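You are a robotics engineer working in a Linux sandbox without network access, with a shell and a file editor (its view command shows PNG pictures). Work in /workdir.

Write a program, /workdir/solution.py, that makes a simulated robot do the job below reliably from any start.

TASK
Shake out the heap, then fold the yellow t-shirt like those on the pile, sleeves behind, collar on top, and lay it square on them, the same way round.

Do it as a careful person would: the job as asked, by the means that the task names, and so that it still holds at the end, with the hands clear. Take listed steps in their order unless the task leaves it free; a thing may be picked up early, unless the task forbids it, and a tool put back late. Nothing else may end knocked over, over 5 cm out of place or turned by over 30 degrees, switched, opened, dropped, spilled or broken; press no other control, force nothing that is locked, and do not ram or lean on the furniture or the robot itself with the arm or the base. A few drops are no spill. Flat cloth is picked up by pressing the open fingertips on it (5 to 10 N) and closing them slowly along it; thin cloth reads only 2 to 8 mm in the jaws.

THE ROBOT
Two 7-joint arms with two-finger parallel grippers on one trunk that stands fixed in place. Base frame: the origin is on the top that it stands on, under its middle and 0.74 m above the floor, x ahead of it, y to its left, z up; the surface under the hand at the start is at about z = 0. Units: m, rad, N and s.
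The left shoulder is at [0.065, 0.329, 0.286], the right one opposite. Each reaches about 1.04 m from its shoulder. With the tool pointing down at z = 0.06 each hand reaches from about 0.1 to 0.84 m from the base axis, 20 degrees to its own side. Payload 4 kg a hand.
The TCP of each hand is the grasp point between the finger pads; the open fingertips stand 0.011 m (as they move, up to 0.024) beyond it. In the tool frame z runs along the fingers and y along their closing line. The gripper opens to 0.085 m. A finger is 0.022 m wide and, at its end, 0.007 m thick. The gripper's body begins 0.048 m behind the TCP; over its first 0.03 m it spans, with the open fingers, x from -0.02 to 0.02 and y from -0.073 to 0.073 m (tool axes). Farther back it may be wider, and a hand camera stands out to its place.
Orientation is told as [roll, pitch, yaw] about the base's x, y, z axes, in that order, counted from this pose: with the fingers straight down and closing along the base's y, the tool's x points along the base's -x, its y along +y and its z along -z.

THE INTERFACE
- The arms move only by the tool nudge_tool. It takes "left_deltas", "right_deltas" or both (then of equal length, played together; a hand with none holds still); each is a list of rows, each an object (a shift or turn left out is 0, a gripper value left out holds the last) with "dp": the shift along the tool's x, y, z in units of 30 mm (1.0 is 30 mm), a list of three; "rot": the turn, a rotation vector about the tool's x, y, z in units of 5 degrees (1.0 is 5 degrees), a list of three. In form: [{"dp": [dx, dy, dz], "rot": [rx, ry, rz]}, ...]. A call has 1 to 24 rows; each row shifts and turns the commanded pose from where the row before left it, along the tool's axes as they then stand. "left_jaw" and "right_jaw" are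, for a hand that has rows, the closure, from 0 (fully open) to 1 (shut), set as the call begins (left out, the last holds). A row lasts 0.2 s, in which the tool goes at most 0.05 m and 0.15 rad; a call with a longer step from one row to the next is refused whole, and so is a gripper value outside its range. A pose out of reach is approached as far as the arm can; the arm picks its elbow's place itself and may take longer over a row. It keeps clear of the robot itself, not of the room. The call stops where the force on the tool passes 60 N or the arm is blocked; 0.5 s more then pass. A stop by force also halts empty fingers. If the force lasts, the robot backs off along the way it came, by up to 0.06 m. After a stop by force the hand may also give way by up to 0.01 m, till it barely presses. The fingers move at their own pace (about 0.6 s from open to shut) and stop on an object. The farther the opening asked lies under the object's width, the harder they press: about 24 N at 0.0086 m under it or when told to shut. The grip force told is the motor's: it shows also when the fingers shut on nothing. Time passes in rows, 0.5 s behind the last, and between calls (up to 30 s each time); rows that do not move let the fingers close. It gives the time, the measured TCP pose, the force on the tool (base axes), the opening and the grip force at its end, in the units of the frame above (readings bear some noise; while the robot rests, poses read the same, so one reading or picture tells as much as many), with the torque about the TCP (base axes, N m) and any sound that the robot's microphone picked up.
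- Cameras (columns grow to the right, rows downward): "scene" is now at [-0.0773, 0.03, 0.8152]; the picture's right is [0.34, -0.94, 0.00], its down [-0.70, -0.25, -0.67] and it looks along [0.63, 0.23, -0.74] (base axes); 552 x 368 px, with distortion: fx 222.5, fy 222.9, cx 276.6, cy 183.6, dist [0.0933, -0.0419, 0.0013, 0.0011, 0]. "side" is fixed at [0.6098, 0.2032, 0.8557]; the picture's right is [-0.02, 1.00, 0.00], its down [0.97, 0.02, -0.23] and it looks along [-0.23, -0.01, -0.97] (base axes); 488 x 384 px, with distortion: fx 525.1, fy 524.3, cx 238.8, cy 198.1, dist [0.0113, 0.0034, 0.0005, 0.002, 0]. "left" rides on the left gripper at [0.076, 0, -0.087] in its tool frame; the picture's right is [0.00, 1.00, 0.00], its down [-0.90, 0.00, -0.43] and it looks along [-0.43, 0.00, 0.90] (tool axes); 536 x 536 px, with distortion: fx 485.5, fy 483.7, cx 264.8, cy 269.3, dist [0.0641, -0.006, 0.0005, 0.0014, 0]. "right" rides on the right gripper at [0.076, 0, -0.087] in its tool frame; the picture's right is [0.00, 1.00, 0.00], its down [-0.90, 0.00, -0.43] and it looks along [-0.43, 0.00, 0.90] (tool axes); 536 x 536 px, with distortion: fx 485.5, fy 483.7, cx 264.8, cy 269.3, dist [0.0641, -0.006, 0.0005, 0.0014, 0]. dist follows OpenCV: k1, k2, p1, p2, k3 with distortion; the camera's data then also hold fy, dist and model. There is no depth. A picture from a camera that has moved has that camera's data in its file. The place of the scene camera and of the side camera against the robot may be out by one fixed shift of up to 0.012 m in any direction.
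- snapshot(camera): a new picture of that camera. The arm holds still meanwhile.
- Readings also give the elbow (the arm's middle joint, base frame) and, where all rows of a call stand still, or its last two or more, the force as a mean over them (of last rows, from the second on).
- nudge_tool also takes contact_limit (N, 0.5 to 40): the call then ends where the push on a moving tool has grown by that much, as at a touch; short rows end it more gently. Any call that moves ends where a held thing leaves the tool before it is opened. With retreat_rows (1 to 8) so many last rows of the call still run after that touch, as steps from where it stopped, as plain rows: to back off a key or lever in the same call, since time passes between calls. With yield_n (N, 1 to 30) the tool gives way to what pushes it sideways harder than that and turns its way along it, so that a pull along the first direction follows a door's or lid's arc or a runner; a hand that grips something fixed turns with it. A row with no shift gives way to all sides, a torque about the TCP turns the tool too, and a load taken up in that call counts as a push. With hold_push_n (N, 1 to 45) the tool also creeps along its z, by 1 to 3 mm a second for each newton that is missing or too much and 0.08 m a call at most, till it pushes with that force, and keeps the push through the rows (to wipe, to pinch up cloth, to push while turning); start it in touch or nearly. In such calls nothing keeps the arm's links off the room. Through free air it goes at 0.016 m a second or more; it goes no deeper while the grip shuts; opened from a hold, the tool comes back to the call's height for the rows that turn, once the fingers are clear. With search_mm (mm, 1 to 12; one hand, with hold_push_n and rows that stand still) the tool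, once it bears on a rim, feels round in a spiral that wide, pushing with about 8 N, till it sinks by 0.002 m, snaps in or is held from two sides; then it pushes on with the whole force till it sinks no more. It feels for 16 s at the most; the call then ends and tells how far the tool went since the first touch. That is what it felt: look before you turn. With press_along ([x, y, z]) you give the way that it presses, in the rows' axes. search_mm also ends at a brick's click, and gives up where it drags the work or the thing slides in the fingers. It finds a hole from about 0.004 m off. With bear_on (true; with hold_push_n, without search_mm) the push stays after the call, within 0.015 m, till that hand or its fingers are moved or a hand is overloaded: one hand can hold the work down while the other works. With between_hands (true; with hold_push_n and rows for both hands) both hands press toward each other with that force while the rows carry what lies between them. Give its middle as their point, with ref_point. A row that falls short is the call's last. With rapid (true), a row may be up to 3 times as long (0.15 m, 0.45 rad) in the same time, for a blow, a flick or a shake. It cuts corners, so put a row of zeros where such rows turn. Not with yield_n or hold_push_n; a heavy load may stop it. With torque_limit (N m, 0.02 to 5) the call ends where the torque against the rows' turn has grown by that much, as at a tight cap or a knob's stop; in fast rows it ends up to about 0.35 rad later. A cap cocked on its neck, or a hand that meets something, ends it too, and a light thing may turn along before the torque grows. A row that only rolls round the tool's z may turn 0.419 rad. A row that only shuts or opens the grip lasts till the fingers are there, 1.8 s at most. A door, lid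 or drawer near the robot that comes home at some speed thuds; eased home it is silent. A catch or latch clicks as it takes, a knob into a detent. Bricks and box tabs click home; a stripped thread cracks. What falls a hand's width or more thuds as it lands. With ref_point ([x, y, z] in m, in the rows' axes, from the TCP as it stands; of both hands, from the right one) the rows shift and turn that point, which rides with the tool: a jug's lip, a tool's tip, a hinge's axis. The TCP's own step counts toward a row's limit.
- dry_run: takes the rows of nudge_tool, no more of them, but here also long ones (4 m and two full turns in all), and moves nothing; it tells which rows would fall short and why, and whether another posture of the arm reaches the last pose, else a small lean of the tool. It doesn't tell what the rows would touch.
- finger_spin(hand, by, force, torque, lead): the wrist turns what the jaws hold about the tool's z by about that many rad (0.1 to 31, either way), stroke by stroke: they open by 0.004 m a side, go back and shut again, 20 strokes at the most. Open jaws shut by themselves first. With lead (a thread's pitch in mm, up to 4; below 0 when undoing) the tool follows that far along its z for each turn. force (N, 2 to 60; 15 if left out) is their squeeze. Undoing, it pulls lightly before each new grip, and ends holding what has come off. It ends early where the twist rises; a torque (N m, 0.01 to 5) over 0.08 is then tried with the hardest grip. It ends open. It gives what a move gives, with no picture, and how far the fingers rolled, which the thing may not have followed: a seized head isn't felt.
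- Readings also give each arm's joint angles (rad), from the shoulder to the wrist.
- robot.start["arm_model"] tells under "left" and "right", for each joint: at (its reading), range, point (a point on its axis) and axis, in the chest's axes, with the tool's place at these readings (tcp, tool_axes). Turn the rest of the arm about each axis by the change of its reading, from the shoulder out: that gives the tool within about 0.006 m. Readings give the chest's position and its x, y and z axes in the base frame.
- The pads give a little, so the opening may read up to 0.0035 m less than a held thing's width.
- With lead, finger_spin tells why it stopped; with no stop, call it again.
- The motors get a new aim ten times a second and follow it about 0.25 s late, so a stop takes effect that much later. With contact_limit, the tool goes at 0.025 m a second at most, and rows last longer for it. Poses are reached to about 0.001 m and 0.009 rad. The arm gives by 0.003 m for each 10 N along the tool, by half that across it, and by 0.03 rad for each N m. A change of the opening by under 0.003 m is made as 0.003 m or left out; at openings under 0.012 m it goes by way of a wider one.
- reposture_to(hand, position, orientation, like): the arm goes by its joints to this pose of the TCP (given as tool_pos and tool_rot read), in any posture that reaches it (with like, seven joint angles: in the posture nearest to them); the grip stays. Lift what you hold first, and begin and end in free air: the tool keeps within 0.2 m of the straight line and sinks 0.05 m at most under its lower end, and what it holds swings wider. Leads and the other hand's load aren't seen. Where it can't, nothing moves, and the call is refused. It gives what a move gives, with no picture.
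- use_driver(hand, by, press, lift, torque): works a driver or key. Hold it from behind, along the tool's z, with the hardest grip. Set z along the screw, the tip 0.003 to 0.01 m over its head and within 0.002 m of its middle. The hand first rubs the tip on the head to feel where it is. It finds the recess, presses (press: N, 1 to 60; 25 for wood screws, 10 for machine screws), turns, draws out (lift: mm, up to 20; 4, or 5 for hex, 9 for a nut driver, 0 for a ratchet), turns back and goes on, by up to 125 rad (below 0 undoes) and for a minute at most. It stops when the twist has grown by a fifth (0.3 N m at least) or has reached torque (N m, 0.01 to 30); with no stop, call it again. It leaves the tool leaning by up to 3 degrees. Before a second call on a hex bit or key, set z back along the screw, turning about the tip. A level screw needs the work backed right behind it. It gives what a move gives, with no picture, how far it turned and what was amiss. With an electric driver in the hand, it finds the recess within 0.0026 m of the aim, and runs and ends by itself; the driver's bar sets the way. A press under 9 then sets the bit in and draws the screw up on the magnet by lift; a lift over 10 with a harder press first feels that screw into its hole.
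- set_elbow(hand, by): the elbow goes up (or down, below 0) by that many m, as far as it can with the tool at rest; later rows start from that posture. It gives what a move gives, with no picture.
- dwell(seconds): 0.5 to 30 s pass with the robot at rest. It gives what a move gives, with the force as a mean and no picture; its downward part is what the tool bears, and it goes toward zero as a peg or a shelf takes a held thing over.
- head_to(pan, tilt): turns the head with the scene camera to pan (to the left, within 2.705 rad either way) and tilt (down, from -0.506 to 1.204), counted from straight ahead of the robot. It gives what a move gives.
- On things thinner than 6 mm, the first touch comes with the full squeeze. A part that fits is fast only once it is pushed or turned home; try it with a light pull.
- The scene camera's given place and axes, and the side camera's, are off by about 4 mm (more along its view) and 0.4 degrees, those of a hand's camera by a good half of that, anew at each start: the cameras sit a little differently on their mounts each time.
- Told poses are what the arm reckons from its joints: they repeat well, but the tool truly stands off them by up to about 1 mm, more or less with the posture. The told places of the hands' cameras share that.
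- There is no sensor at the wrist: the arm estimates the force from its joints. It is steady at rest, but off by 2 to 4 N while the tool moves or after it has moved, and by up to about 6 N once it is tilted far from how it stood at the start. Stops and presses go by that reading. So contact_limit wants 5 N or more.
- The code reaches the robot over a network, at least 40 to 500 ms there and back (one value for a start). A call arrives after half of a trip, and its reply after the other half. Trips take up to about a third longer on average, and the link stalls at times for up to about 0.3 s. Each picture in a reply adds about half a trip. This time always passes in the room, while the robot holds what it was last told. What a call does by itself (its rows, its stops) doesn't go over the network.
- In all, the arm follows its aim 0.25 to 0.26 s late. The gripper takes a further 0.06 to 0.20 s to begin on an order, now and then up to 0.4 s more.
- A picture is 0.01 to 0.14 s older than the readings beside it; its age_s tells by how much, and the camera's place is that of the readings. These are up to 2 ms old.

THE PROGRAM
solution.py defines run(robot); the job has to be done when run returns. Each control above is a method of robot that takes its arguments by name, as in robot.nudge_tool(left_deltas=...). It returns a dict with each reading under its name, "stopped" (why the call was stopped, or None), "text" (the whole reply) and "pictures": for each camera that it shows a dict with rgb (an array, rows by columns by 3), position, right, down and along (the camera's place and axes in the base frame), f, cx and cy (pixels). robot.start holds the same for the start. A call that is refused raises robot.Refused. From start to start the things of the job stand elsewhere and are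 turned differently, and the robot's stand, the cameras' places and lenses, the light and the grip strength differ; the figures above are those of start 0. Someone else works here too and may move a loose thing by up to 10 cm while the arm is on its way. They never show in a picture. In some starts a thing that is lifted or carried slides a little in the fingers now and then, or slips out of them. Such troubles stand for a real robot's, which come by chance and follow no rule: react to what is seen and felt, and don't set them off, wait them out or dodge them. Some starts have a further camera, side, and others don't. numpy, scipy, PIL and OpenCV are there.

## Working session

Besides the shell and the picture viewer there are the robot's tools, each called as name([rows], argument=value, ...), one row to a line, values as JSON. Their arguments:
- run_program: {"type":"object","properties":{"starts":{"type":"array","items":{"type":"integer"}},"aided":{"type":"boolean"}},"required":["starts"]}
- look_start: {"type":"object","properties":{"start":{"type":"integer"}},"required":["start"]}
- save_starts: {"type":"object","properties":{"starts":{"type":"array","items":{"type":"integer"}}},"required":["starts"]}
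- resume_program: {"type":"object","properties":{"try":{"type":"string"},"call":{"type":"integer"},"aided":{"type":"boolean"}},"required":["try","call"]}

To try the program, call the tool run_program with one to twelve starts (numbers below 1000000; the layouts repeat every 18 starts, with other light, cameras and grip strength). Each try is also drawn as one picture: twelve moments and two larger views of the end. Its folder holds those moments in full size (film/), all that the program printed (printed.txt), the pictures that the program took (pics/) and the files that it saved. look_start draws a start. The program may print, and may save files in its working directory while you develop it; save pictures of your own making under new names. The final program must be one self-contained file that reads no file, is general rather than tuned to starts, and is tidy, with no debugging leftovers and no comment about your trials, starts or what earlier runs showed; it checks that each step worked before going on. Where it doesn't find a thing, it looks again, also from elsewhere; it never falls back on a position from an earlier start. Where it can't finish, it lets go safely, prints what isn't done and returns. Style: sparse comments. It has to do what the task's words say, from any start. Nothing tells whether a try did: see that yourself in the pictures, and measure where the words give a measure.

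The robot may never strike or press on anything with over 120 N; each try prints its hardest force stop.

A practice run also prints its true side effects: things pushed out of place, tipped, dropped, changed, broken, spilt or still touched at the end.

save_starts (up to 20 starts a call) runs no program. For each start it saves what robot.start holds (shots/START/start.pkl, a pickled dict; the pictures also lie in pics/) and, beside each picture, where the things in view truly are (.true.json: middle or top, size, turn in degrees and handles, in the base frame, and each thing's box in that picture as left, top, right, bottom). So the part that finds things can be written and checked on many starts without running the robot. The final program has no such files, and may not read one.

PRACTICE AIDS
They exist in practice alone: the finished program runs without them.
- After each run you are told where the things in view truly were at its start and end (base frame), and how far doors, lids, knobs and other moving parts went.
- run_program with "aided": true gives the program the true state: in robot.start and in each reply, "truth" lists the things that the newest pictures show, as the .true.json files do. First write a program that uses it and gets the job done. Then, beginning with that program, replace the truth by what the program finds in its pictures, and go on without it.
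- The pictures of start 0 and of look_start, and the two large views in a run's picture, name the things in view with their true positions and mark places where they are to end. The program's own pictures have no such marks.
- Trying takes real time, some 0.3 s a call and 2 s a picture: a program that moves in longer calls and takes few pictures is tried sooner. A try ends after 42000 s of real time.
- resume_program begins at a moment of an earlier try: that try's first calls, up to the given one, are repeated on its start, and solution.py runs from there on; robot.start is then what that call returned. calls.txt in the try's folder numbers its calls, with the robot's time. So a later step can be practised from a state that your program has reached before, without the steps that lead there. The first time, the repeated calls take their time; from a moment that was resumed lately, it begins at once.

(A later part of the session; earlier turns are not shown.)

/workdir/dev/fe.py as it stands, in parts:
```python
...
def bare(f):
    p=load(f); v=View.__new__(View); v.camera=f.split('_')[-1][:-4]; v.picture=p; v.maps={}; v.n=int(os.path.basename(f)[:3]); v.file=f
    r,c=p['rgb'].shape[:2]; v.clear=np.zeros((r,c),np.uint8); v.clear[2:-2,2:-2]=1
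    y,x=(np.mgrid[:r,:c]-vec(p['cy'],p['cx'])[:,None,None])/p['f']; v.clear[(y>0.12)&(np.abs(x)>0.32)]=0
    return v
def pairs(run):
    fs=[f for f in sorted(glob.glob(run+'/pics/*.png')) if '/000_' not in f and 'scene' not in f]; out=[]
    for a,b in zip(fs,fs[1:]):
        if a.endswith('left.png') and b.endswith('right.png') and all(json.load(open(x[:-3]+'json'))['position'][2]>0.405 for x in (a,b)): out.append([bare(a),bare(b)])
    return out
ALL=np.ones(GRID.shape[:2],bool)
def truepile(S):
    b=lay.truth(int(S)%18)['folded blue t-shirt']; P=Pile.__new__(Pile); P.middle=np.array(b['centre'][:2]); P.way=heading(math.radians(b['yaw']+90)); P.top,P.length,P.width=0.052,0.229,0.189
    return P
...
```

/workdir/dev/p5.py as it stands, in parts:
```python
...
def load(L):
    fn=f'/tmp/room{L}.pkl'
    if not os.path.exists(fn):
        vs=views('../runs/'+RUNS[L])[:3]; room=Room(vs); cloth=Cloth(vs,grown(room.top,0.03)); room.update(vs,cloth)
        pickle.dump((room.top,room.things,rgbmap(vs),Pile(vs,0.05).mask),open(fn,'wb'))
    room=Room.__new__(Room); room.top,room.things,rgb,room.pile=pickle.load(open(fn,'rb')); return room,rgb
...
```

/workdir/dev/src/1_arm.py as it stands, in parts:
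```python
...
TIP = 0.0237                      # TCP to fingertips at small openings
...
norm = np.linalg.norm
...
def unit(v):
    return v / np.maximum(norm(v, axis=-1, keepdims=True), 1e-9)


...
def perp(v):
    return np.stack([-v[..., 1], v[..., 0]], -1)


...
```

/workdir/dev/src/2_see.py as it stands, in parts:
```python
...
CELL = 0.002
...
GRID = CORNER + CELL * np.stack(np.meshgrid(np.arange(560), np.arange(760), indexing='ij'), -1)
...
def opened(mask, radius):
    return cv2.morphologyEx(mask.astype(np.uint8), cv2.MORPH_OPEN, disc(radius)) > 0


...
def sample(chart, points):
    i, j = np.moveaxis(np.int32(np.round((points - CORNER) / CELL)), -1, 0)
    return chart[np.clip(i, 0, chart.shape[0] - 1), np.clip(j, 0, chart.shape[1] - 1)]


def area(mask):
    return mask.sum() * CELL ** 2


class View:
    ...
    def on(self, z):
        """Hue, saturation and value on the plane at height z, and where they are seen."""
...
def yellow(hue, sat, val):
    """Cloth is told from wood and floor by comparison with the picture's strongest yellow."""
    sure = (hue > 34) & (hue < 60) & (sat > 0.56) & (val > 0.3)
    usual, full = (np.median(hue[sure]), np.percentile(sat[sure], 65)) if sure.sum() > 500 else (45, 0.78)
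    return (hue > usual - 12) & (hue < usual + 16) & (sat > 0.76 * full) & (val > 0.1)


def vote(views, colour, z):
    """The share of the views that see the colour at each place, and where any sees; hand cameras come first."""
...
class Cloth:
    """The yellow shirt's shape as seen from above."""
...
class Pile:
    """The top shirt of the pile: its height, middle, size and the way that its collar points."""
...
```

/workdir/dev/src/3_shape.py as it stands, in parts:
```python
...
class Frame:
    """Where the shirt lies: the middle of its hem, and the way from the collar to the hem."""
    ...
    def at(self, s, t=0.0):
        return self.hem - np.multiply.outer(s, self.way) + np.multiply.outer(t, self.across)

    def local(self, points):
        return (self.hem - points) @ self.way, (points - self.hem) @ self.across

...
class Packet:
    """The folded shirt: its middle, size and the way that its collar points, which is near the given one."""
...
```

View /workdir/dev/v/a.png

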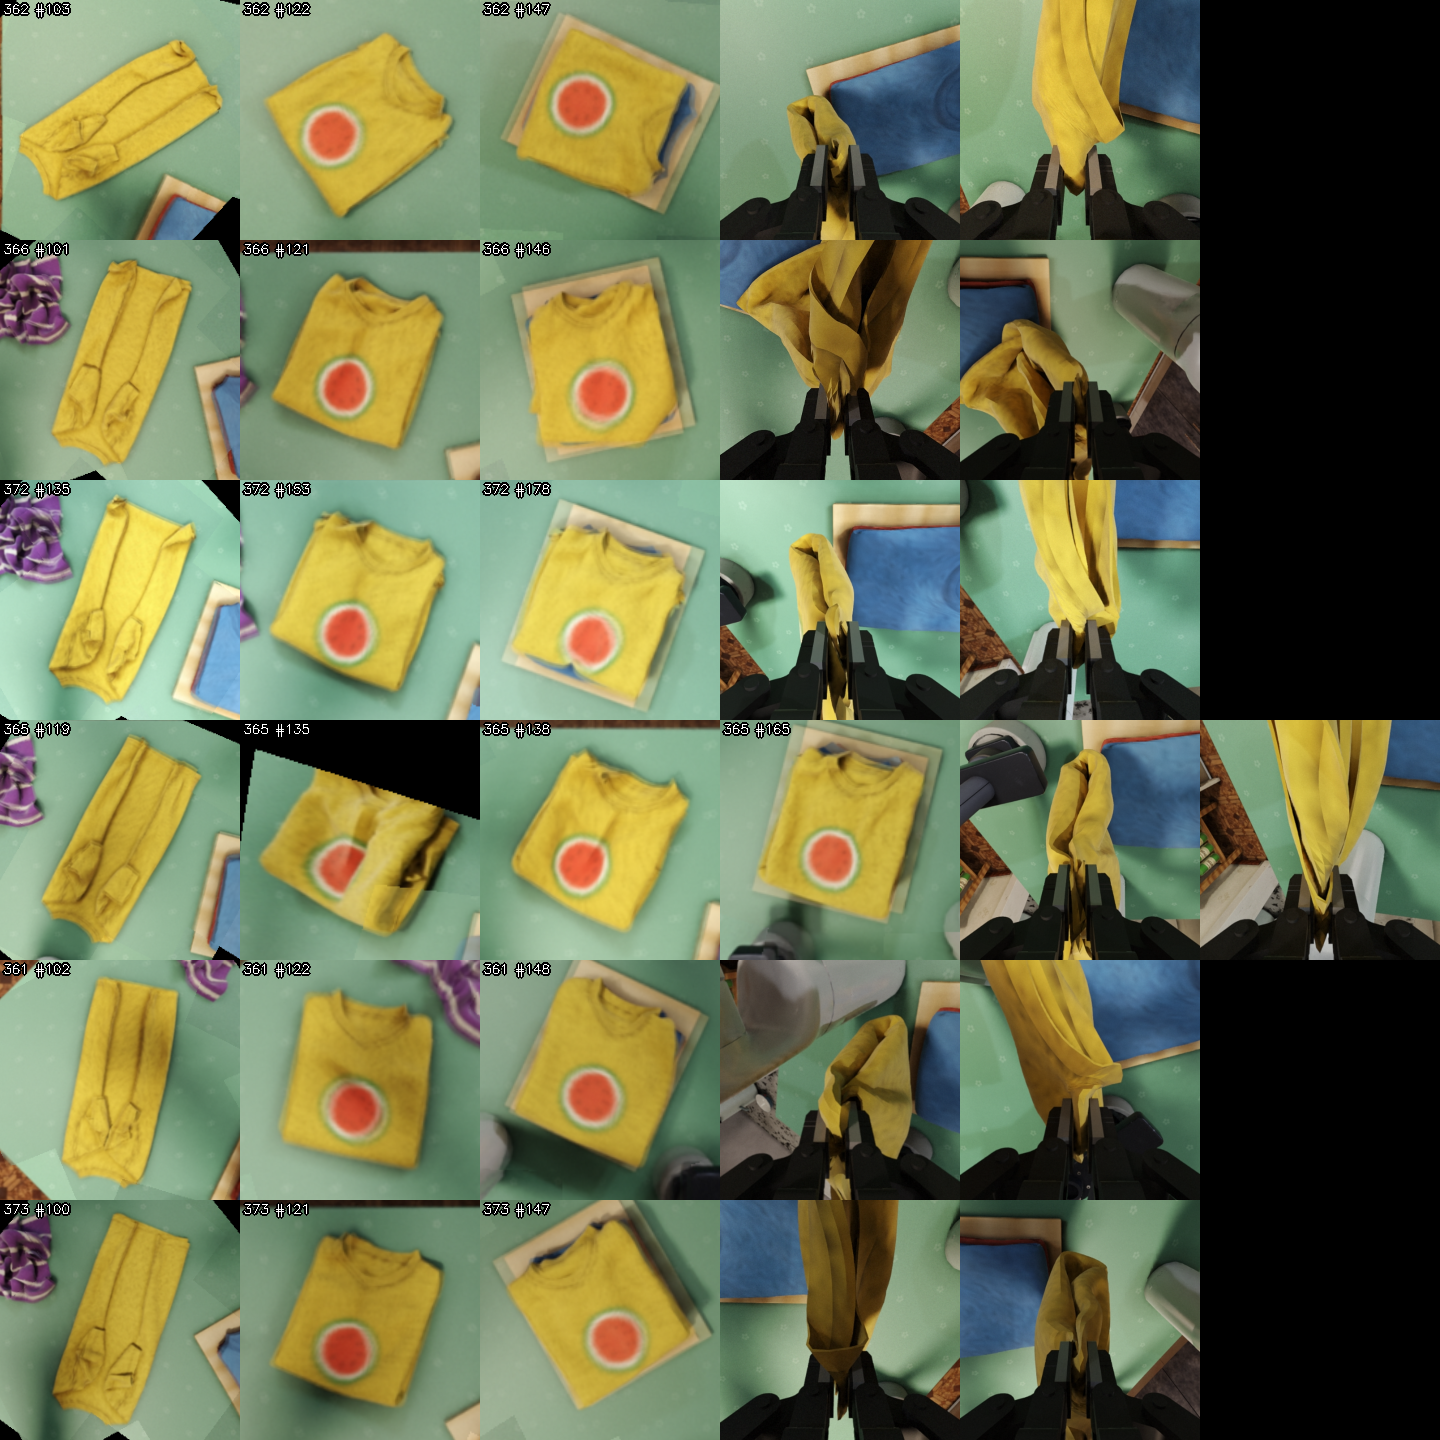

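```bash
cd /workdir/dev; cat > hd.py <<'EOF'
# yellow in front of the hanging packet, from the hand cameras
from fe import *
R=[]
for run in sorted(glob.glob('../runs/01[34568]_start*')):
    S=int(run.split('start')[-1]); T=truepile(S)
    fs=[f for f in sorted(glob.glob(run+'/pics/*.png')) if '/000_' not in f and 'scene' not in f]; last=None
    for a,b in zip(fs,fs[1:]):
        if not(a.endswith('left.png') and b.endswith('right.png')): continue
        js=[json.load(open(x[:-3]+'json')) for x in (a,b)]; tips=[]
        for j in js:
            r,d,al=(np.array(j[k]) for k in ('right','down','along')); x=unit(-0.903*d-0.43*al); z=unit(-0.43*d+0.903*al)
            tips.append(np.array(j['position'])-0.076*x+(0.087+TIP)*z)
        if all(0.2<t[2]<0.28 and norm(t[:2]-T.middle)<0.16 for t in tips) and 0.1<norm(tips[0]-tips[1])<0.18: last=(a,b,tips)
    if not last: continue
    a,b,tips=last; way=-perp(unit((tips[0]-tips[1])[:2])); mid=(tips[0]+tips[1])/2; out=[]
    for f in (a,b):
        v=bare(f); v.clear[:]=1; z=mid[2]-0.1; *hsv,seen=v.on(z); y=opened(yellow(*hsv)&seen&(hsv[1]>0.6),0.004)
        s,t=Frame(mid[:2],-way).local(GRID)
        # ahead of the plane through the camera and a line 25 mm before the fingertips
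        c=v.picture['position']; sc=(c[:2]-mid[:2])@way; edge=sc+(0.022-sc)*(c[2]-z)/(c[2]-mid[2])
        out.append([area(y&(np.abs(t)<0.13)&(s>max(edge,0.03)+m)&(s<0.2))*1e4 for m in (0,0.015)])
    R.append((max(o[0] for o in out),run[8:],np.round(out,1).tolist()))
for r in sorted(R)[::-1][:22]: print(*r[1:])
print(len(R))
EOF
python3 hd.py
cat > sh2.py <<'EOF'
from fe import *
R=[]
for run in sorted(glob.glob('../runs/01[34568]_start*')):
    S=int(run.split('start')[-1]); T=truepile(S); Ls=pairs(run)
    if os.path.exists(run+'/log.txt') and 'DONE' not in open(run+'/log.txt').read(): continue
    try:
        L=Ls[-1]; P=[Pile(x) for x in Ls[::-1][1:6] if abs(x[0].picture['position'][2]-0.5)*abs(x[0].picture['position'][2]-0.42)<5e-4 and area(vote(x,blue,0.044)[0]>0.4)>0.028][0]
        C=Cloth(L,ALL,P.top+0.015); K=Packet(C,P.way)
    except Exception as e: continue
    D=lambda m:cv2.distanceTransform((~m).astype(np.uint8),cv2.DIST_L2,5)*CELL
    s=Frame(P.middle,P.way).local(GRID)[0]; bare_=D(C.mask)*P.mask; ov=D(P.mask)*C.mask
    cs=[sample(D(C.mask),K.frame.at(K.length/2,k*K.width/2)) for k in (1,-1)]
    R.append((bare_.max(),run[8:],'bare collar %.0f fold %.0f over %.0f corners %.0f %.0f fill %.2f L %.0f dL %+.0f'%(bare_[s<0].max()*1e3,bare_[s>0].max()*1e3,ov.max()*1e3,cs[0]*1e3,cs[1]*1e3,C.area/K.length/K.width,K.length*1e3,(K.length-P.length)*1e3)))
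for r in sorted(R)[::-1]: print(*r[1:])
EOF
python3 sh2.py
```

```text
018_start366 [[38.4, 24.0], [62.6, 37.6]]
013_start270 [[43.5, 21.6], [10.9, 2.9]]
015_start328 [[19.3, 7.2], [39.0, 22.6]]
014_start307 [[0.0, 0.0], [32.4, 14.4]]
016_start342 [[28.3, 11.8], [15.0, 7.8]]
013_start286 [[22.8, 4.8], [16.8, 9.9]]
015_start336 [[15.3, 1.0], [21.4, 5.8]]
016_start350 [[21.3, 5.4], [0.9, 0.0]]
014_start308 [[20.1, 5.0], [12.3, 1.5]]
018_start375 [[15.4, 2.1], [0.0, 0.0]]
014_start312 [[14.8, 3.4], [5.5, 0.2]]
018_start370 [[14.5, 0.2], [0.0, 0.0]]
013_start274 [[12.8, 4.3], [11.7, 3.2]]
016_start344 [[0.0, 0.0], [12.6, 0.8]]
013_start287 [[9.6, 8.6], [6.8, 0.7]]
013_start278 [[8.3, 5.3], [6.3, 0.8]]
014_start313 [[6.1, 0.0], [0.0, 0.0]]
013_start284 [[3.9, 0.0], [4.9, 0.0]]
014_start315 [[4.5, 1.1], [0.4, 0.0]]
014_start310 [[2.8, 0.0], [0.0, 0.0]]
014_start306 [[2.0, 0.0], [0.0, 0.0]]
015_start327 [[1.8, 0.0], [0.0, 0.0]]
59
014_start314 bare collar 37 fold 12 over 17 corners 3 14 fill 0.88 L 204 dL -19
018_start362 bare collar 33 fold 4 over 19 corners 11 8 fill 0.90 L 204 dL -20
014_start309 bare collar 2 fold 28 over 16 corners 13 14 fill 0.88 L 208 dL -8
014_start307 bare collar 28 fold 10 over 20 corners 11 11 fill 0.87 L 212 dL -5
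015_start335 bare collar 4 fold 26 over 22 corners 6 6 fill 0.90 L 212 dL -6
018_start372 bare collar 14 fold 25 over 16 corners 12 14 fill 0.87 L 206 dL -14
013_start302 bare collar 7 fold 24 over 16 corners 13 10 fill 0.91 L 202 dL -13
013_start288 bare collar 17 fold 23 over 20 corners 8 7 fill 0.90 L 205 dL -15
013_start278 bare collar 22 fold 19 over 16 corners 31 24 fill 0.86 L 233 dL +14
016_start343 bare collar 22 fold 3 over 16 corners 13 8 fill 0.88 L 219 dL -1
016_start356 bare collar 13 fold 20 over 16 corners 10 6 fill 0.88 L 202 dL -19
018_start361 bare collar 20 fold 0 over 18 corners 18 8 fill 0.87 L 230 dL +13
016_start352 bare collar 13 fold 20 over 15 corners 10 9 fill 0.89 L 212 dL -6
015_start337 bare collar 20 fold 7 over 19 corners 10 12 fill 0.91 L 217 dL -3
015_start328 bare collar 19 fold 13 over 24 corners 10 29 fill 0.90 L 214 dL -2
014_start310 bare collar 4 fold 18 over 26 corners 9 10 fill 0.92 L 214 dL -1
015_start336 bare collar 2 fold 17 over 13 corners 17 10 fill 0.88 L 220 dL +5
016_start347 bare collar 16 fold 6 over 17 corners 11 13 fill 0.91 L 208 dL -6
018_start365 bare collar 16 fold 6 over 18 corners 14 8 fill 0.90 L 222 dL +1
018_start364 bare collar 16 fold 8 over 13 corners 14 14 fill 0.90 L 217 dL -0
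016_start349 bare collar 16 fold 6 over 8 corners 8 10 fill 0.90 L 213 dL -0
014_start308 bare collar 16 fold 2 over 19 corners 10 6 fill 0.91 L 219 dL -4
015_start330 bare collar 3 fold 16 over 14 corners 12 10 fill 0.91 L 212 dL -3
013_start274 bare collar 14 fold 16 over 30 corners 26 14 fill 0.86 L 234 dL +16
016_start344 bare collar 15 fold 0 over 27 corners 7 10 fill 0.91 L 220 dL -2
018_start366 bare collar 10 fold 14 over 21 corners 20 35 fill 0.84 L 227 dL +9
016_start358 bare collar 14 fold 11 over 22 corners 12 14 fill 0.89 L 216 dL -1
016_start342 bare collar 14 fold 0 over 24 corners 18 7 fill 0.87 L 220 dL +6
015_start339 bare collar 4 fold 14 over 15 corners 13 8 fill 0.93 L 214 dL -2
014_start313 bare collar 14 fold 2 over 12 corners 15 11 fill 0.90 L 222 dL +6
013_start282 bare collar 6 fold 14 over 22 corners 7 14 fill 0.91 L 223 dL +7
013_start273 bare collar 14 fold 6 over 16 corners 10 10 fill 0.90 L 222 dL +0
013_start300 bare collar 13 fold 11 over 11 corners 6 15 fill 0.90 L 215 dL -0
018_start373 bare collar 11 fold 6 over 16 corners 6 8 fill 0.95 L 211 dL -8
014_start323 bare collar 10 fold 6 over 14 corners 15 6 fill 0.91 L 222 dL +5
018_start371 bare collar 10 fold 6 over 22 corners 7 7 fill 0.92 L 230 dL +10
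016_start345 bare collar 10 fold 4 over 16 corners 11 7 fill 0.90 L 220 dL +4
013_start283 bare collar 10 fold 0 over 14 corners 11 6 fill 0.92 L 225 dL +8
014_start312 bare collar 8 fold 9 over 27 corners 10 7 fill 0.92 L 218 dL +3
014_start306 bare collar 8 fold 0 over 15 corners 10 6 fill 0.94 L 222 dL +5
018_start370 bare collar 6 fold 8 over 16 corners 14 7 fill 0.92 L 223 dL +6
015_start332 bare collar 7 fold 4 over 13 corners 9 14 fill 0.90 L 224 dL +7
018_start375 bare collar 6 fold 2 over 20 corners 10 8 fill 0.90 L 233 dL +16
015_start327 bare collar 6 fold 6 over 14 corners 11 11 fill 0.93 L 219 dL -0
016_start359 bare collar 6 fold 0 over 12 corners 10 8 fill 0.92 L 228 dL +13
016_start351 bare collar 6 fold 4 over 13 corners 8 8 fill 0.91 L 227 dL +11
015_start338 bare collar 2 fold 6 over 22 corners 15 13 fill 0.91 L 226 dL +8
014_start322 bare collar 6 fold 6 over 15 corners 6 9 fill 0.93 L 214 dL -3
014_start315 bare collar 2 fold 4 over 17 corners 4 7 fill 0.94 L 218 dL +2
018_start374 bare collar 4 fold 4 over 18 corners 9 7 fill 0.91 L 223 dL +7
016_start350 bare collar 3 fold 4 over 13 corners 12 8 fill 0.93 L 217 dL +1
013_start270 bare collar 3 fold 0 over 16 corners 18 14 fill 0.89 L 233 dL +13
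018_start360 bare collar 0 fold 2 over 17 corners 10 6 fill 0.92 L 226 dL +13
```

```bash
cd /workdir/dev; wc -l src/*.py; md5sum ../solution.py; cat src/5_job.py
```

```text
  400 src/1_arm.py
  228 src/2_see.py
  148 src/3_shape.py
  107 src/4_plan.py
  485 src/5_job.py
   19 src/6_run.py
   37 src/8_log.py
 1424 total
62206fc0fce24435cad7cd902e2697da  ../solution.py


UPRIGHT = (0.0, 0.0)
PATIENCE = 750                    # s after which nothing is begun anew
TOP_LAYERS = 0.005                # the greatest opening with only the packet's upper half in the jaws
ALL_LAYERS = 0.0057               # the least one that is sure to hold all of it
ALOFT = 0.49                      # height of the fingertips with the shirt hanging clear of all things
STRETCH = 0.004                   # how far each hand draws a held edge outward, to keep it straight


class Hands:
    """Looking, pinching and carrying."""

    def __init__(self, robot):
        self.robot, self.arms = robot, Arms(robot)
        self.room = self.cloth = self.pile = self.line = self.collar = None
        self.yaws = {}

    def view(self, camera):
        reply = self.robot.snapshot(camera=camera)
        return View(camera, reply['pictures'][camera], self.arms.last)

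    def look(self, left, right=None, height=0.58, aside=0.1):
        targets = {'left': left, 'right': left if right is None else right}
        poses = choose({h: look_options(h, targets[h], height, aside) for h in HANDS}, 0.06)[0]
        self.arms.travel(poses, {h: FULL for h in HANDS})
        self.arms.unwind(0.5)
        self.arms.settle({})
        return [self.view(h) for h in HANDS]

    def survey(self):
        """Looks over the table, from more places while the shirt or the pile is missing."""
        views = []
        for x, left, right in ((0.35, 0.42, -0.15), (0.55, 0.15, -0.45), (0.22, 0.55, 0.0)):
            views += self.look(vec(x, left), vec(x, right)) + [self.view('scene')]
            try:
                self.room = self.room or Room(views)
                self.cloth = Cloth(views, grown(self.room.top, 0.03))
                self.room.update(views, self.cloth)
                if self.pile is None or not (self.cloth.mask & self.pile.mask).any():
                    self.pile = Pile(views, 0.05)
                return
            except Trouble as trouble:
                missing = trouble
        raise missing

    def see_pile(self):
        for _ in range(3):
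            near = self.pile.middle
            try:
                self.pile = Pile(self.look(near, height=0.5, aside=0.2))
            except Trouble:
                self.survey()
                continue
            if norm(self.pile.middle - near) < 0.04:
                return
        raise Trouble('the pile is not in sight')

    def see_cloth(self, near=None, z=0.003):
        near = self.cloth.middle if near is None else near
        for _ in range(3):
            views = self.look(near)
            try:
                self.cloth = Cloth(views, grown(self.room.top, 0.03), z)
            except Trouble:
                self.survey()
            else:
                self.room.update(views, self.cloth)
                if self.cloth.whole:
                    return
            near = self.cloth.middle

    def misfit(self, camera, mask, colour, z, margin, within):
        """The area on which a new picture shows bare table where a thing was, or its colour beside it."""
        *hsv, seen = self.view(camera).on(z)
        rim = grown(mask, margin) & grown(~mask, margin)
        return area(seen & within & ~rim & np.where(mask, green(*hsv), colour(*hsv)))

    def level(self, point):
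        """The height of what the cloth rests on."""
        return self.pile.top if sample(grown(self.pile.mask, 0.01), point) else 0.0

    def depth(self, edge, inward, gap, level):
        """How far within the edge a pinch has to begin, to stay on the pile or off other things."""
        depths = np.arange(0, 0.031 if level else 0.016, 0.005)
        edges = edge + inward * depths[:, None]
        if level:
            bad = sample(grown(~self.pile.mask, 0.008), edges + inward * gap)
        else:
            bad = sample(grown(self.room.things, 0.012), edges - inward * 0.007)
        return depths[-1 if bad.all() else bad.argmin()]

    def pinch(self, grips, gap=0.028, later=None, hover=0.08, scoop=0.08, centred=False):
        """Takes the cloth at its edge; a grip is the point on the edge, the way inward and the slack in that way."""
        arms, options = self.arms, {}
        level = {h: self.level(edge + inward * gap) for h, (edge, inward, _) in grips.items()}
        depth = max(self.depth(edge, inward, gap, level[h]) for h, (edge, inward, _) in grips.items())
        for h, (edge, inward, slack) in grips.items():
            q, cost = pinch_options(h, edge + inward * (depth + gap - 0.003), inward, slack, later[h] if later else (),
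                                    0.0 if level[h] else scoop, gap, centred)
            options[h] = self.room.weigh((shifted(q, level[h] * 1.1), cost))
        low = {h: q for h, q in choose(or_parked(options), ROOM, lift=hover)[0].items() if h in grips}
        above = {h: shifted(low[h], hover) if h in low else parked(h) for h in HANDS}
        arms.travel(above, {h: gap for h in low})
        if arms.wound_up(1.3):
            arms.move([{h: shifted(above[h], 0.1) for h in low}])
            arms.unwind(1.3)
            arms.move([above])
        arms.raise_elbows()
        for h in low:
            near = (norm(GRID - grips[h][0], axis=-1) < 0.07) & (self.cloth.mask | ~self.room.things)
            if self.misfit(h, self.cloth.mask, yellow, level[h] + 0.006, 0.012, near) > 0.0018:
                raise Missed('the shirt has been moved')
        arms.move([{h: shifted(low[h], dz) for h in low} for dz in (0.014, 0.002)], [0.04, 0.006])
        arms.call([{h: shifted(arms.aim[h], 0, k * slide(low[h][3], grips[h][1], gap)) for h in low}
                   for k in [0] * (8 if any(level.values()) else 3) + [0.5, 1]], hold_push_n=7)
        arms.call([{h: shifted(arms.aim[h], 0.0001 * k) for h in low} for k in (1, 2, 3, 4)], {h: 0.0 for h in low})
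        self.yaws, self.collar = {h: low[h][3] for h in low}, None
        if not all(0.0006 < arms.opening(h) < 0.025 for h in low):
            self.let_go(np.zeros(2), gap)
            raise Missed('a pinch came up empty')
        if len(low) == 2:
            self.line = unit(self.tip('left') - self.tip('right'))

    def tip(self, h):
        return fingertips(self.arms.aim[h])[:2]

    def held(self):
        """The middle between the hands, and their span."""
        return (self.tip('left') + self.tip('right')) / 2, norm(self.tip('left') - self.tip('right'))

    def poses(self, targets, before=None):
        """Poses of the holding hands; a target is a point for the fingertips, the turn since the pinch and a lean."""
        before = before or self.arms.aim
        return choose({h: self.room.weigh(carry_options(h, point, self.yaws[h] + turn, lean, before[h]))
                       for h, (point, turn, lean) in targets.items()}, ROOM, before=before)[0]

    def route(self, stops):
        """Stages for both hands on one edge; a stop is its middle, the line to the left hand, span, height and lean."""
        stages, before = [], None
        for middle, line, span, z, lean in stops:
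            before = self.poses({h: (vec(*(middle + SIDE[h] * line * span / 2), z), swing(self.line, line), lean)
                                 for h in HANDS}, before)
            stages.append(before)
        return stages

    def turning(self, start, end, line, span, z):
        """Stops that carry the hanging shirt from start to end and turn it to the line."""
        now = self.tip('left') - self.tip('right')
        turn = swing(now, line)
        steps = max(abs(turn) / 0.5, norm(end - start) / 0.2)
        return [(start + (end - start) * k, heading(bearing(now) + turn * k), span, z, UPRIGHT)
                for k in np.linspace(0, 1, 2 + int(steps))]

    def fold_over(self, ends, way, lean, sweep):
        """Takes the held edge over in an arc, along the way, to each hand's end; after an early slip it goes back."""
        starts, pinched = {h: vec(*self.tip(h), 0) for h in ends}, {h: self.arms.aim[h] for h in ends}

        def target(h, k):
            ahead, rise = (1 - math.cos(k * math.pi)) / 2, 0.42 * math.sin(k * math.pi)
            point = starts[h] + (ends[h] - starts[h]) * vec(ahead, ahead, k) + UP * rise * norm(ends[h] - starts[h])
            # The fold mirrors the cloth in the jaws, so a hand that pinched askew turns as far the other way.
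            turn = -wrap(2 * (self.yaws[h] - bearing(perp(way)))) * ahead
            sideways = pinched[h][4:] @ heading(self.yaws[h])
            return point, turn, sideways * heading(self.yaws[h] + turn) - way * lean * k * k

        stages = []
        for k in np.arange(1, 7) / 6:
            stages.append(self.poses({h: target(h, k) for h in ends}, stages[-1] if stages else None))
        try:
            self.arms.move(stages, 0.035, holding=True)
        except Slipped:
            if all(norm(self.tip(h) - starts[h][:2]) < 3 * norm(self.tip(h) - ends[h][:2]) for h in ends):
                self.arms.move([{h: shifted(q, 0.006) for h, q in pinched.items()}], 0.035)
                self.let_go(-way)
                raise Missed('the shirt slipped out of a hand') from None
            self.arms.move(stages[-1:], 0.035)
        self.let_go(way, sweep=sweep)

    def let_go(self, away, gap=0.03, sweep=(0.018, 0.013)):
        """Opens, and draws the fingers away and up by the sweep, so that the held edge falls flat."""
        aims = {h: self.arms.aim[h] for h in self.yaws}
        dips = {h: 0.002 + gap / 2 * abs(axes(q)[2, 1]) for h, q in aims.items()}
        steps = (0.4, 0, 0), (0.8, 0, 0), (1, 0.002, 0), (1, sweep[0] / 2, sweep[1] / 2), (1, *sweep)
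        stages = [{h: shifted(q, dips[h] * k + dz, away * d) for h, q in aims.items()} for k, d, dz in steps]
        stages.append(self.poses({h: (fingertips(q) + vec(*away * 0.01, 0.055), q[3] - self.yaws[h], q[4:])
                                  for h, q in stages[-1].items()}, stages[-1]))
        self.yaws = {}
        with contextlib.suppress(OutOfReach):
            self.arms.move(stages, jaws={h: gap for h in aims})

    def put_down(self):
        """Lowers whatever the hands hold to where it last lay, and lets go."""
        if not self.yaws:
            return
        tips = np.array([fingertips(self.arms.aim[h]) for h in self.yaws])
        places = tips[:, :2] - tips[:, :2].mean(0) + self.cloth.middle
        for z in (tips[:, 2].max(), self.level(self.cloth.middle) + 0.04):
            poses = self.poses({h: (vec(*place, z), 0, UPRIGHT) for h, place in zip(self.yaws, places)})
            with contextlib.suppress(Trouble, self.robot.Refused):
                self.arms.move([poses], 0.035)
        with contextlib.suppress(Trouble, self.robot.Refused):
            self.let_go(np.zeros(2), 0.05)


class Job(Hands):
    """The steps of the job."""

    def __init__(self, robot):
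        super().__init__(robot)
        self.frame = self.packet = self.sides = None
        self.hem_half = self.hem_length = None

    def lay(self, grips, gap, hover, lay, frame, line):
        """Lifts the shirt by two points, shakes it and draws it down into the frame, the left hand along the line."""
        arms, span, hang = self.arms, lay.span, lay.hang
        end, way = frame.at(lay.held), frame.way * np.sign(LENGTH / 2 - lay.held)
        start = end - way * (hang + 0.035)
        turn = swing(grips['left'][0] - grips['right'][0], line)
        self.pinch(grips, gap, later={h: [(p + SIDE[h] * line * span / 2, turn) for p in (start, end)] for h in HANDS},
                   hover=hover)
        middle, narrow = self.held()
        centre, aloft = self.cloth.middle, (start + end) / 2
        stops = [((2 * middle + centre) / 3, self.line, min(narrow, span), self.level(middle) + 0.13, UPRIGHT)]
        if narrow < span - 0.02:
            arms.move(self.route(stops + [(centre, self.line, narrow, ALOFT, UPRIGHT)]))
            apart = arms.rows(self.route([(centre, self.line, span, ALOFT, UPRIGHT)]), 0.03, 0.1)
            stops = []
            if not arms.call(apart, contact_limit=9):
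                span = max(narrow, self.held()[1] - 0.03)
        arms.move(self.route(stops + self.turning(centre, aloft, line, span, ALOFT)))
        arms.raise_elbows()
        shakes = [(aloft + way * d, line, span, ALOFT, UPRIGHT) for d in (0.05, -0.05, 0.05, -0.05, 0.05, 0)]
        arms.move(self.route(shakes), 0.149, rapid=True)
        down = [(start, line, span, hang + 0.02, UPRIGHT), (start + way * 0.05, line, span, hang - 0.04, UPRIGHT),
                (end - way * 0.04, line, span, 0.03, -0.3 * way), (end, line, span, 0.005, -0.5 * way)]
        arms.move(self.route(down), [0.045, 0.045, 0.045, 0.02])
        self.let_go(way, sweep=(0.032, 0.002))
        self.frame = frame
        self.see_cloth(frame.at(hang / 2))

    def lay_out(self, grips, gap, lay):
        """Lays the shirt so that its hem can be taken next."""
        frame = self.room.place(lay, self.room.place(FROM_HEM))
        self.lay(grips, gap, 0.13, lay, frame, frame.across)

    def shake_out(self, again):
        """Lifts the shirt by two far tips; done again, one of them is the tip that hung lowest."""
        points = self.cloth.outline
        taken = sample(grown(self.room.things, 0.008), points + 0.02 * unit(self.cloth.middle - points))
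        left, right = (5 * over(norm(points - SHOULDER[h][:2], axis=1) - 0.82) + taken for h in HANDS)
        score = gaps(points, points) - left[:, None] - right - (points[:, None, 1] < points[:, 1])
        if again:
            low = points @ self.frame.way
            score += 2 * np.maximum(low[:, None], low)
        a, b = points[list(np.unravel_index(score.argmax(), score.shape))]
        self.lay_out({'left': (a, unit(b - a), 0.5), 'right': (b, unit(a - b), 0.5)}, 0.035, FROM_TIPS)

    def lay_from_collar(self):
        """Lifts the shirt by its collar, so that folds fall open and the seams come back to the sides."""
        collar, self.collar = self.collar, None
        edges = [self.cloth.edge(collar.at(0.1, k * 0.056), collar.way, 0.15) for k in (1, -1)]
        if any(edge is None for edge in edges):
            raise Missed('the shirt has been moved')
        edges = min((edges, edges[::-1]), key=lambda e: self.room.pinch_cost(dict(zip(HANDS, e)), collar.way, 0.5))
        self.lay_out({h: (edge, -collar.way, 0.5) for h, edge in zip(HANDS, edges)}, 0.022, FROM_COLLAR)

    def lay_from_hem(self, hem, flip):
        """Lifts the shirt by its hem's corners and lays it flat, the other side up if asked; tells whether it could."""
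        edges = {}
        for side in (1, -1):
            outward = side * hem.across
            corner = self.cloth.tip(hem.at(0, side * HALF), hem.way + outward, 0.05) - 0.016 * outward
            edge = self.cloth.edge(corner - hem.way * 0.03, hem.way, 0.05)
            edges[side] = corner if edge is None else edge
        direct = -1 if flip else 1
        points = {k: {h: edges[k * SIDE[h]] for h in HANDS} for k in (1, -1)}
        cost, side = min((8 * (k != direct) + self.room.pinch_cost(points[k], hem.way, 0.5), k) for k in points)
        if cost > 30 or sample(grown(self.room.things, 0.008), np.array([*edges.values()]) - 0.02 * hem.way).any():
            return False
        frame = self.room.place(FROM_HEM, mirrored=side != direct)
        grips = {h: (point, -hem.way, 0.5) for h, point in points[side].items()}
        self.lay(grips, 0.03, 0.08, FROM_HEM, frame, frame.across * side * direct)
        return True

    def spread(self):
        """Shakes the shirt out and gets it to lie flat on its front."""
        self.frame, done = None, []
        self.see_cloth(z=self.level(self.cloth.middle) + 0.003)
        for left in range(9, -1, -1):
            hem, score = find_hem(self.cloth, self.frame)
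            opened_out = self.cloth.area > 0.11
            found = score > 0.75 and (opened_out or done[-1:] != ['hem'])
            if found:
                self.frame = hem.fitted(self.cloth)
                face_up = self.cloth.motif > 0.0012 and hem.local(self.cloth.outline)[0].max() > 0.39
                if lies_flat(self.cloth, self.frame) and not face_up and self.frame.way[0] > -0.1:
                    return
                if done[-2:] == ['hem', 'hem']:
                    self.collar = self.frame.other_end()
            if not left or self.arms.last['time'] > PATIENCE:
                break
            try:
                if self.collar:
                    self.lay_from_collar()
                    done.append('collar')
                elif done and found and self.lay_from_hem(hem, face_up):
                    done.append('hem')
                else:
                    self.shake_out(done[-1:] == ['tips'])
                    done.append('tips')
            except Missed:
                self.see_cloth(z=self.level(self.cloth.middle) + 0.003)
        raise Trouble('the shirt would not lie flat')

    def refit(self):
        self.see_cloth(self.frame.at(LENGTH / 2))
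        self.frame = self.frame.fitted(self.cloth, self.sides.values())
        self.collar = self.frame.other_end()

    def attempt(self, step, look_again):
        """Does a step, which is told how often it has missed, with a fresh look after each miss."""
        for misses in range(4):
            try:
                return step(misses)
            except Missed:
                look_again()
        raise Trouble('the shirt could not be pinched')

    def fold_in(self, side, s):
        """Takes a side's edge at s with one hand and folds it onto the back."""
        frame, inward = self.frame, -side * self.frame.across
        edge = frame.at(s, side * frame.side(self.cloth, side, s)[0])
        hand = self.room.best_hand(edge + 0.01 * inward, inward)[1]
        self.pinch({hand: (edge, inward, 0.3)})
        s, t = frame.local(self.tip(hand))
        s, line, z = (min(s, 0.024), FOLD - 0.007, 0.011) if s < 0.08 else (s, FOLD + 0.007, 0.018)
        end = vec(*frame.at(s, t - side * 2 * max(side * t - line, 0.018)), z)
        self.fold_over({hand: end}, inward, 0.2, (0.024, 0.009))

    def fold_sleeve(self, side):
        frame = self.frame
        tip = self.cloth.tip(frame.at(0.36, side * SLEEVE), side * frame.across - 0.6 * frame.way, 0.08)
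        self.fold_in(side, np.clip(frame.local(tip)[0] - 0.022, 0.31, 0.37))

    def tuck_in(self, side):
        """Folds in what sticks out farthest on a side, as a rule the hem's corner; tells whether there was anything."""
        frame = self.frame
        s = np.arange(0.015, 0.39, 0.005)
        reach = np.convolve(frame.side(self.cloth, side, s), np.ones(3) / 3, 'same')
        if reach.max() < FOLD + 0.022:
            return False
        s = s[reach.argmax()]
        if s < 0.08:
            corner = self.cloth.tip(frame.at(s, side * reach.max()), frame.way + side * frame.across, 0.08)
            s = frame.local(corner)[0] + 0.021
        self.fold_in(side, s)
        return True

    def fold_side(self, side):
        """Folds a side onto the back, first its sleeve and then the rest."""
        self.sides[side] = np.empty((0, 2))
        self.attempt(lambda _: self.fold_sleeve(side), self.refit)
        self.refit()
        for _ in range(3):
            if not self.attempt(lambda _: self.tuck_in(side), self.refit):
                break
            self.refit()
        if not lies_folded(self.cloth, self.frame, side):
            raise Trouble('a side did not fold straight')
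        s = FOLDED_SIDE[:, 0]
        self.sides[side] = np.c_[s, self.frame.side(self.cloth, side, s)]

    def fold_across(self):
        """Folds the collar end over onto the hem, holding the shoulders together with their flaps."""
        frame = self.frame = self.frame.fitted(self.cloth, (FOLDED_SIDE, FOLDED_SIDE))
        if not all(lies_folded(self.cloth, frame, k) for k in (1, -1)):
            raise Trouble('the sides did not fold straight')
        self.hem_half = {h: frame.side(self.cloth, SIDE[h], vec(0.02, 0.035)).mean() for h in HANDS}
        t = np.array([k * np.clip(frame.side(self.cloth, k, 0.385)[0] - 0.018, 0.06, 0.08) for k in (1, -1)])
        edges = frame.at(frame.ends(self.cloth, t)[1], t)
        later = {h: [(frame.at(0.0, SIDE[h] * GRIP), 0.0)] for h in HANDS}
        self.pinch({h: (edge, frame.way, 0.3) for h, edge in zip(HANDS, edges)}, 0.043, later, scoop=0.11)
        ends = {h: vec(*frame.at(0.0245, frame.local(self.tip(h))[1] + SIDE[h] * STRETCH), 0.015) for h in HANDS}
        self.fold_over(ends, frame.way, 0.1, (0.04, 0.004))

    def fold(self):
        self.sides = {1: OPEN_SIDE, -1: OPEN_SIDE}
        self.fold_side(1)
        self.fold_side(-1)
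        self.attempt(lambda _: self.fold_across(), self.refit)

    def see_packet(self, near, way):
        self.see_cloth(near, self.level(near) + 0.015)
        self.packet = Packet(self.cloth, way)
        self.collar = Frame(self.packet.middle + self.packet.way * self.packet.length / 2, self.packet.way)
        if not self.packet.like(self.pile):
            raise Trouble('the folded shirt is not like those on the pile')

    def bring_packet(self, fold, way, span, hang):
        """Carries the hanging packet over the place for its fold."""
        stops = self.turning(self.held()[0], fold, perp(way), span, self.pile.top + hang + 0.035)
        self.arms.move(self.route(stops), 0.035, holding=True)
        self.arms.raise_elbows()

    def lay_packet(self, fold, way, span, hang, level):
        """Sets the packet's fold down and draws the collar end down along the way, till it lies taut."""
        stops = [(fold + way * k * hang * math.cos(a), level + z + k * hang * math.sin(a), math.cos(a))
                 for a, k, z in ((1.54, 1, 0), (1.1, 0.93, 0.008), (0.7, 0.9, 0.008), (0.35, 0.91, 0.008))]
        stops.append((fold + way * (hang + 0.008), level + 0.013, 1))
        self.arms.move(self.route([(middle, perp(way), span, z, -0.6 * k * way) for middle, z, k in stops]), 0.03)
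        self.let_go(way, 0.04)

    def pinch_packet(self, misses):
        """Takes the packet at its collar end, deep enough to have the hem that lies hidden under it."""
        pile, packet, frame = self.pile, self.packet, self.packet.frame
        grips = {h: SIDE[h] * np.clip(self.hem_half[h] - 0.018 - 0.003 * misses, 0.058, 0.077) for h in HANDS}
        edges = frame.ends(self.cloth, [*grips.values()], -0.16)[0]
        inner = max(packet.length / 2 - self.hem_length, edges.max()) + 0.038 + 0.006 * misses
        gap = np.clip(inner - edges.min() + 0.003, 0.048, 0.074)
        outer = max(edges.min(), inner - gap + 0.003)
        turn = swing(frame.across, perp(pile.way))
        later = {h: [(Frame(pile.middle, pile.way).at(s, grips[h]), turn) for s in (-0.1, 0.1)] for h in HANDS}
        self.pinch({h: (frame.at(outer, grips[h]), -frame.way, 0.3) for h in HANDS}, gap, later,
                   scoop=0.15, centred=True)
        if misses < 2 and min(self.arms.opening(h) for h in HANDS) < TOP_LAYERS:
            self.let_go(frame.way, 0.04)
            raise Missed('a hand has not got all the layers')

    def carry_packet(self, misses):
        """Lifts the packet by all its layers and lays it on the pile; where a layer slips, it is put back."""
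        arms, pile, packet, frame = self.arms, self.pile, self.packet, self.packet.frame
        self.pinch_packet(misses)
        pinched = {h: shifted(arms.aim[h], 0.006) for h in HANDS}
        least = {h: min(0.8 * arms.opening(h), ALL_LAYERS) for h in HANDS}
        middle, span = self.held()
        s, t = frame.local(middle)
        hang, fold = packet.length / 2 - s, frame.at(packet.length / 2, t)
        arc = 0.92 * hang * heading(vec(0.35, 0.7, 1.1))
        rise = self.route([(fold + frame.way * ahead, self.line, span, z, UPRIGHT) for ahead, z in arc])
        arms.move(rise, 0.035, holding=True)
        if misses < 2 and any(arms.opening(h) < least[h] for h in HANDS):
            arms.move(rise[-2::-1] + [pinched], 0.03)
            self.let_go(frame.way, 0.04)
            raise Missed('a layer slipped out of a hand')
        span += 2 * STRETCH
        place = Frame(pile.middle, pile.way).at(max(packet.length, pile.length) / 2 - 0.005, t)
        self.bring_packet(place, pile.way, span, hang)
        around = grown(pile.mask, 0.11)
        if misses < 3 and any(self.misfit(h, pile.mask, blue, pile.top, 0.025, around) > 0.0007 for h in HANDS):
            self.bring_packet(fold, frame.way, span, hang)
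            self.lay_packet(fold, frame.way, span, hang, 0.0)
            raise Missed('the pile has been moved')
        self.lay_packet(place, pile.way, span, hang, pile.top)

    def pat(self):
        """Presses the shirt on the pile flat."""
        arms, pile = self.arms, self.pile
        for s in (-0.06, 0.01):
            points = {h: vec(*Frame(pile.middle, pile.way).at(s, SIDE[h] * 0.056), pile.top + 0.015) for h in HANDS}
            options = {h: carry_options(h, points[h], arms.aim[h][3]) for h in HANDS}
            low = choose(options, ROOM, lift=0.055, before=arms.aim)[0]
            above = {h: shifted(low[h], 0.055) for h in HANDS}
            arms.move([above, low], [0.045, 0.02], {h: 0.05 for h in HANDS})
            arms.call([dict(arms.aim)] * 4, hold_push_n=5)
            arms.move([above], 0.03)

    def stack(self):
        """Lays the packet on the pile and checks how it lies."""
        def look():
            self.see_pile()
            self.see_packet(self.frame.at(0.1), self.frame.way)

        look()
        s, t = self.frame.local(self.packet.middle)
        self.hem_length = s + self.packet.length / 2
        self.hem_half = {h: half - SIDE[h] * t for h, half in self.hem_half.items()}
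        self.attempt(self.carry_packet, look)
        with contextlib.suppress(OutOfReach):
            self.pat()
        self.see_packet(self.pile.middle, self.pile.way)
        if np.abs(self.packet.beyond(self.pile)).max() > TOLERANCE:
            raise Trouble('the folded shirt is not square on the pile')
        if self.packet.creases() > 0.0008:
            raise Trouble('the folded shirt is not smooth')
```

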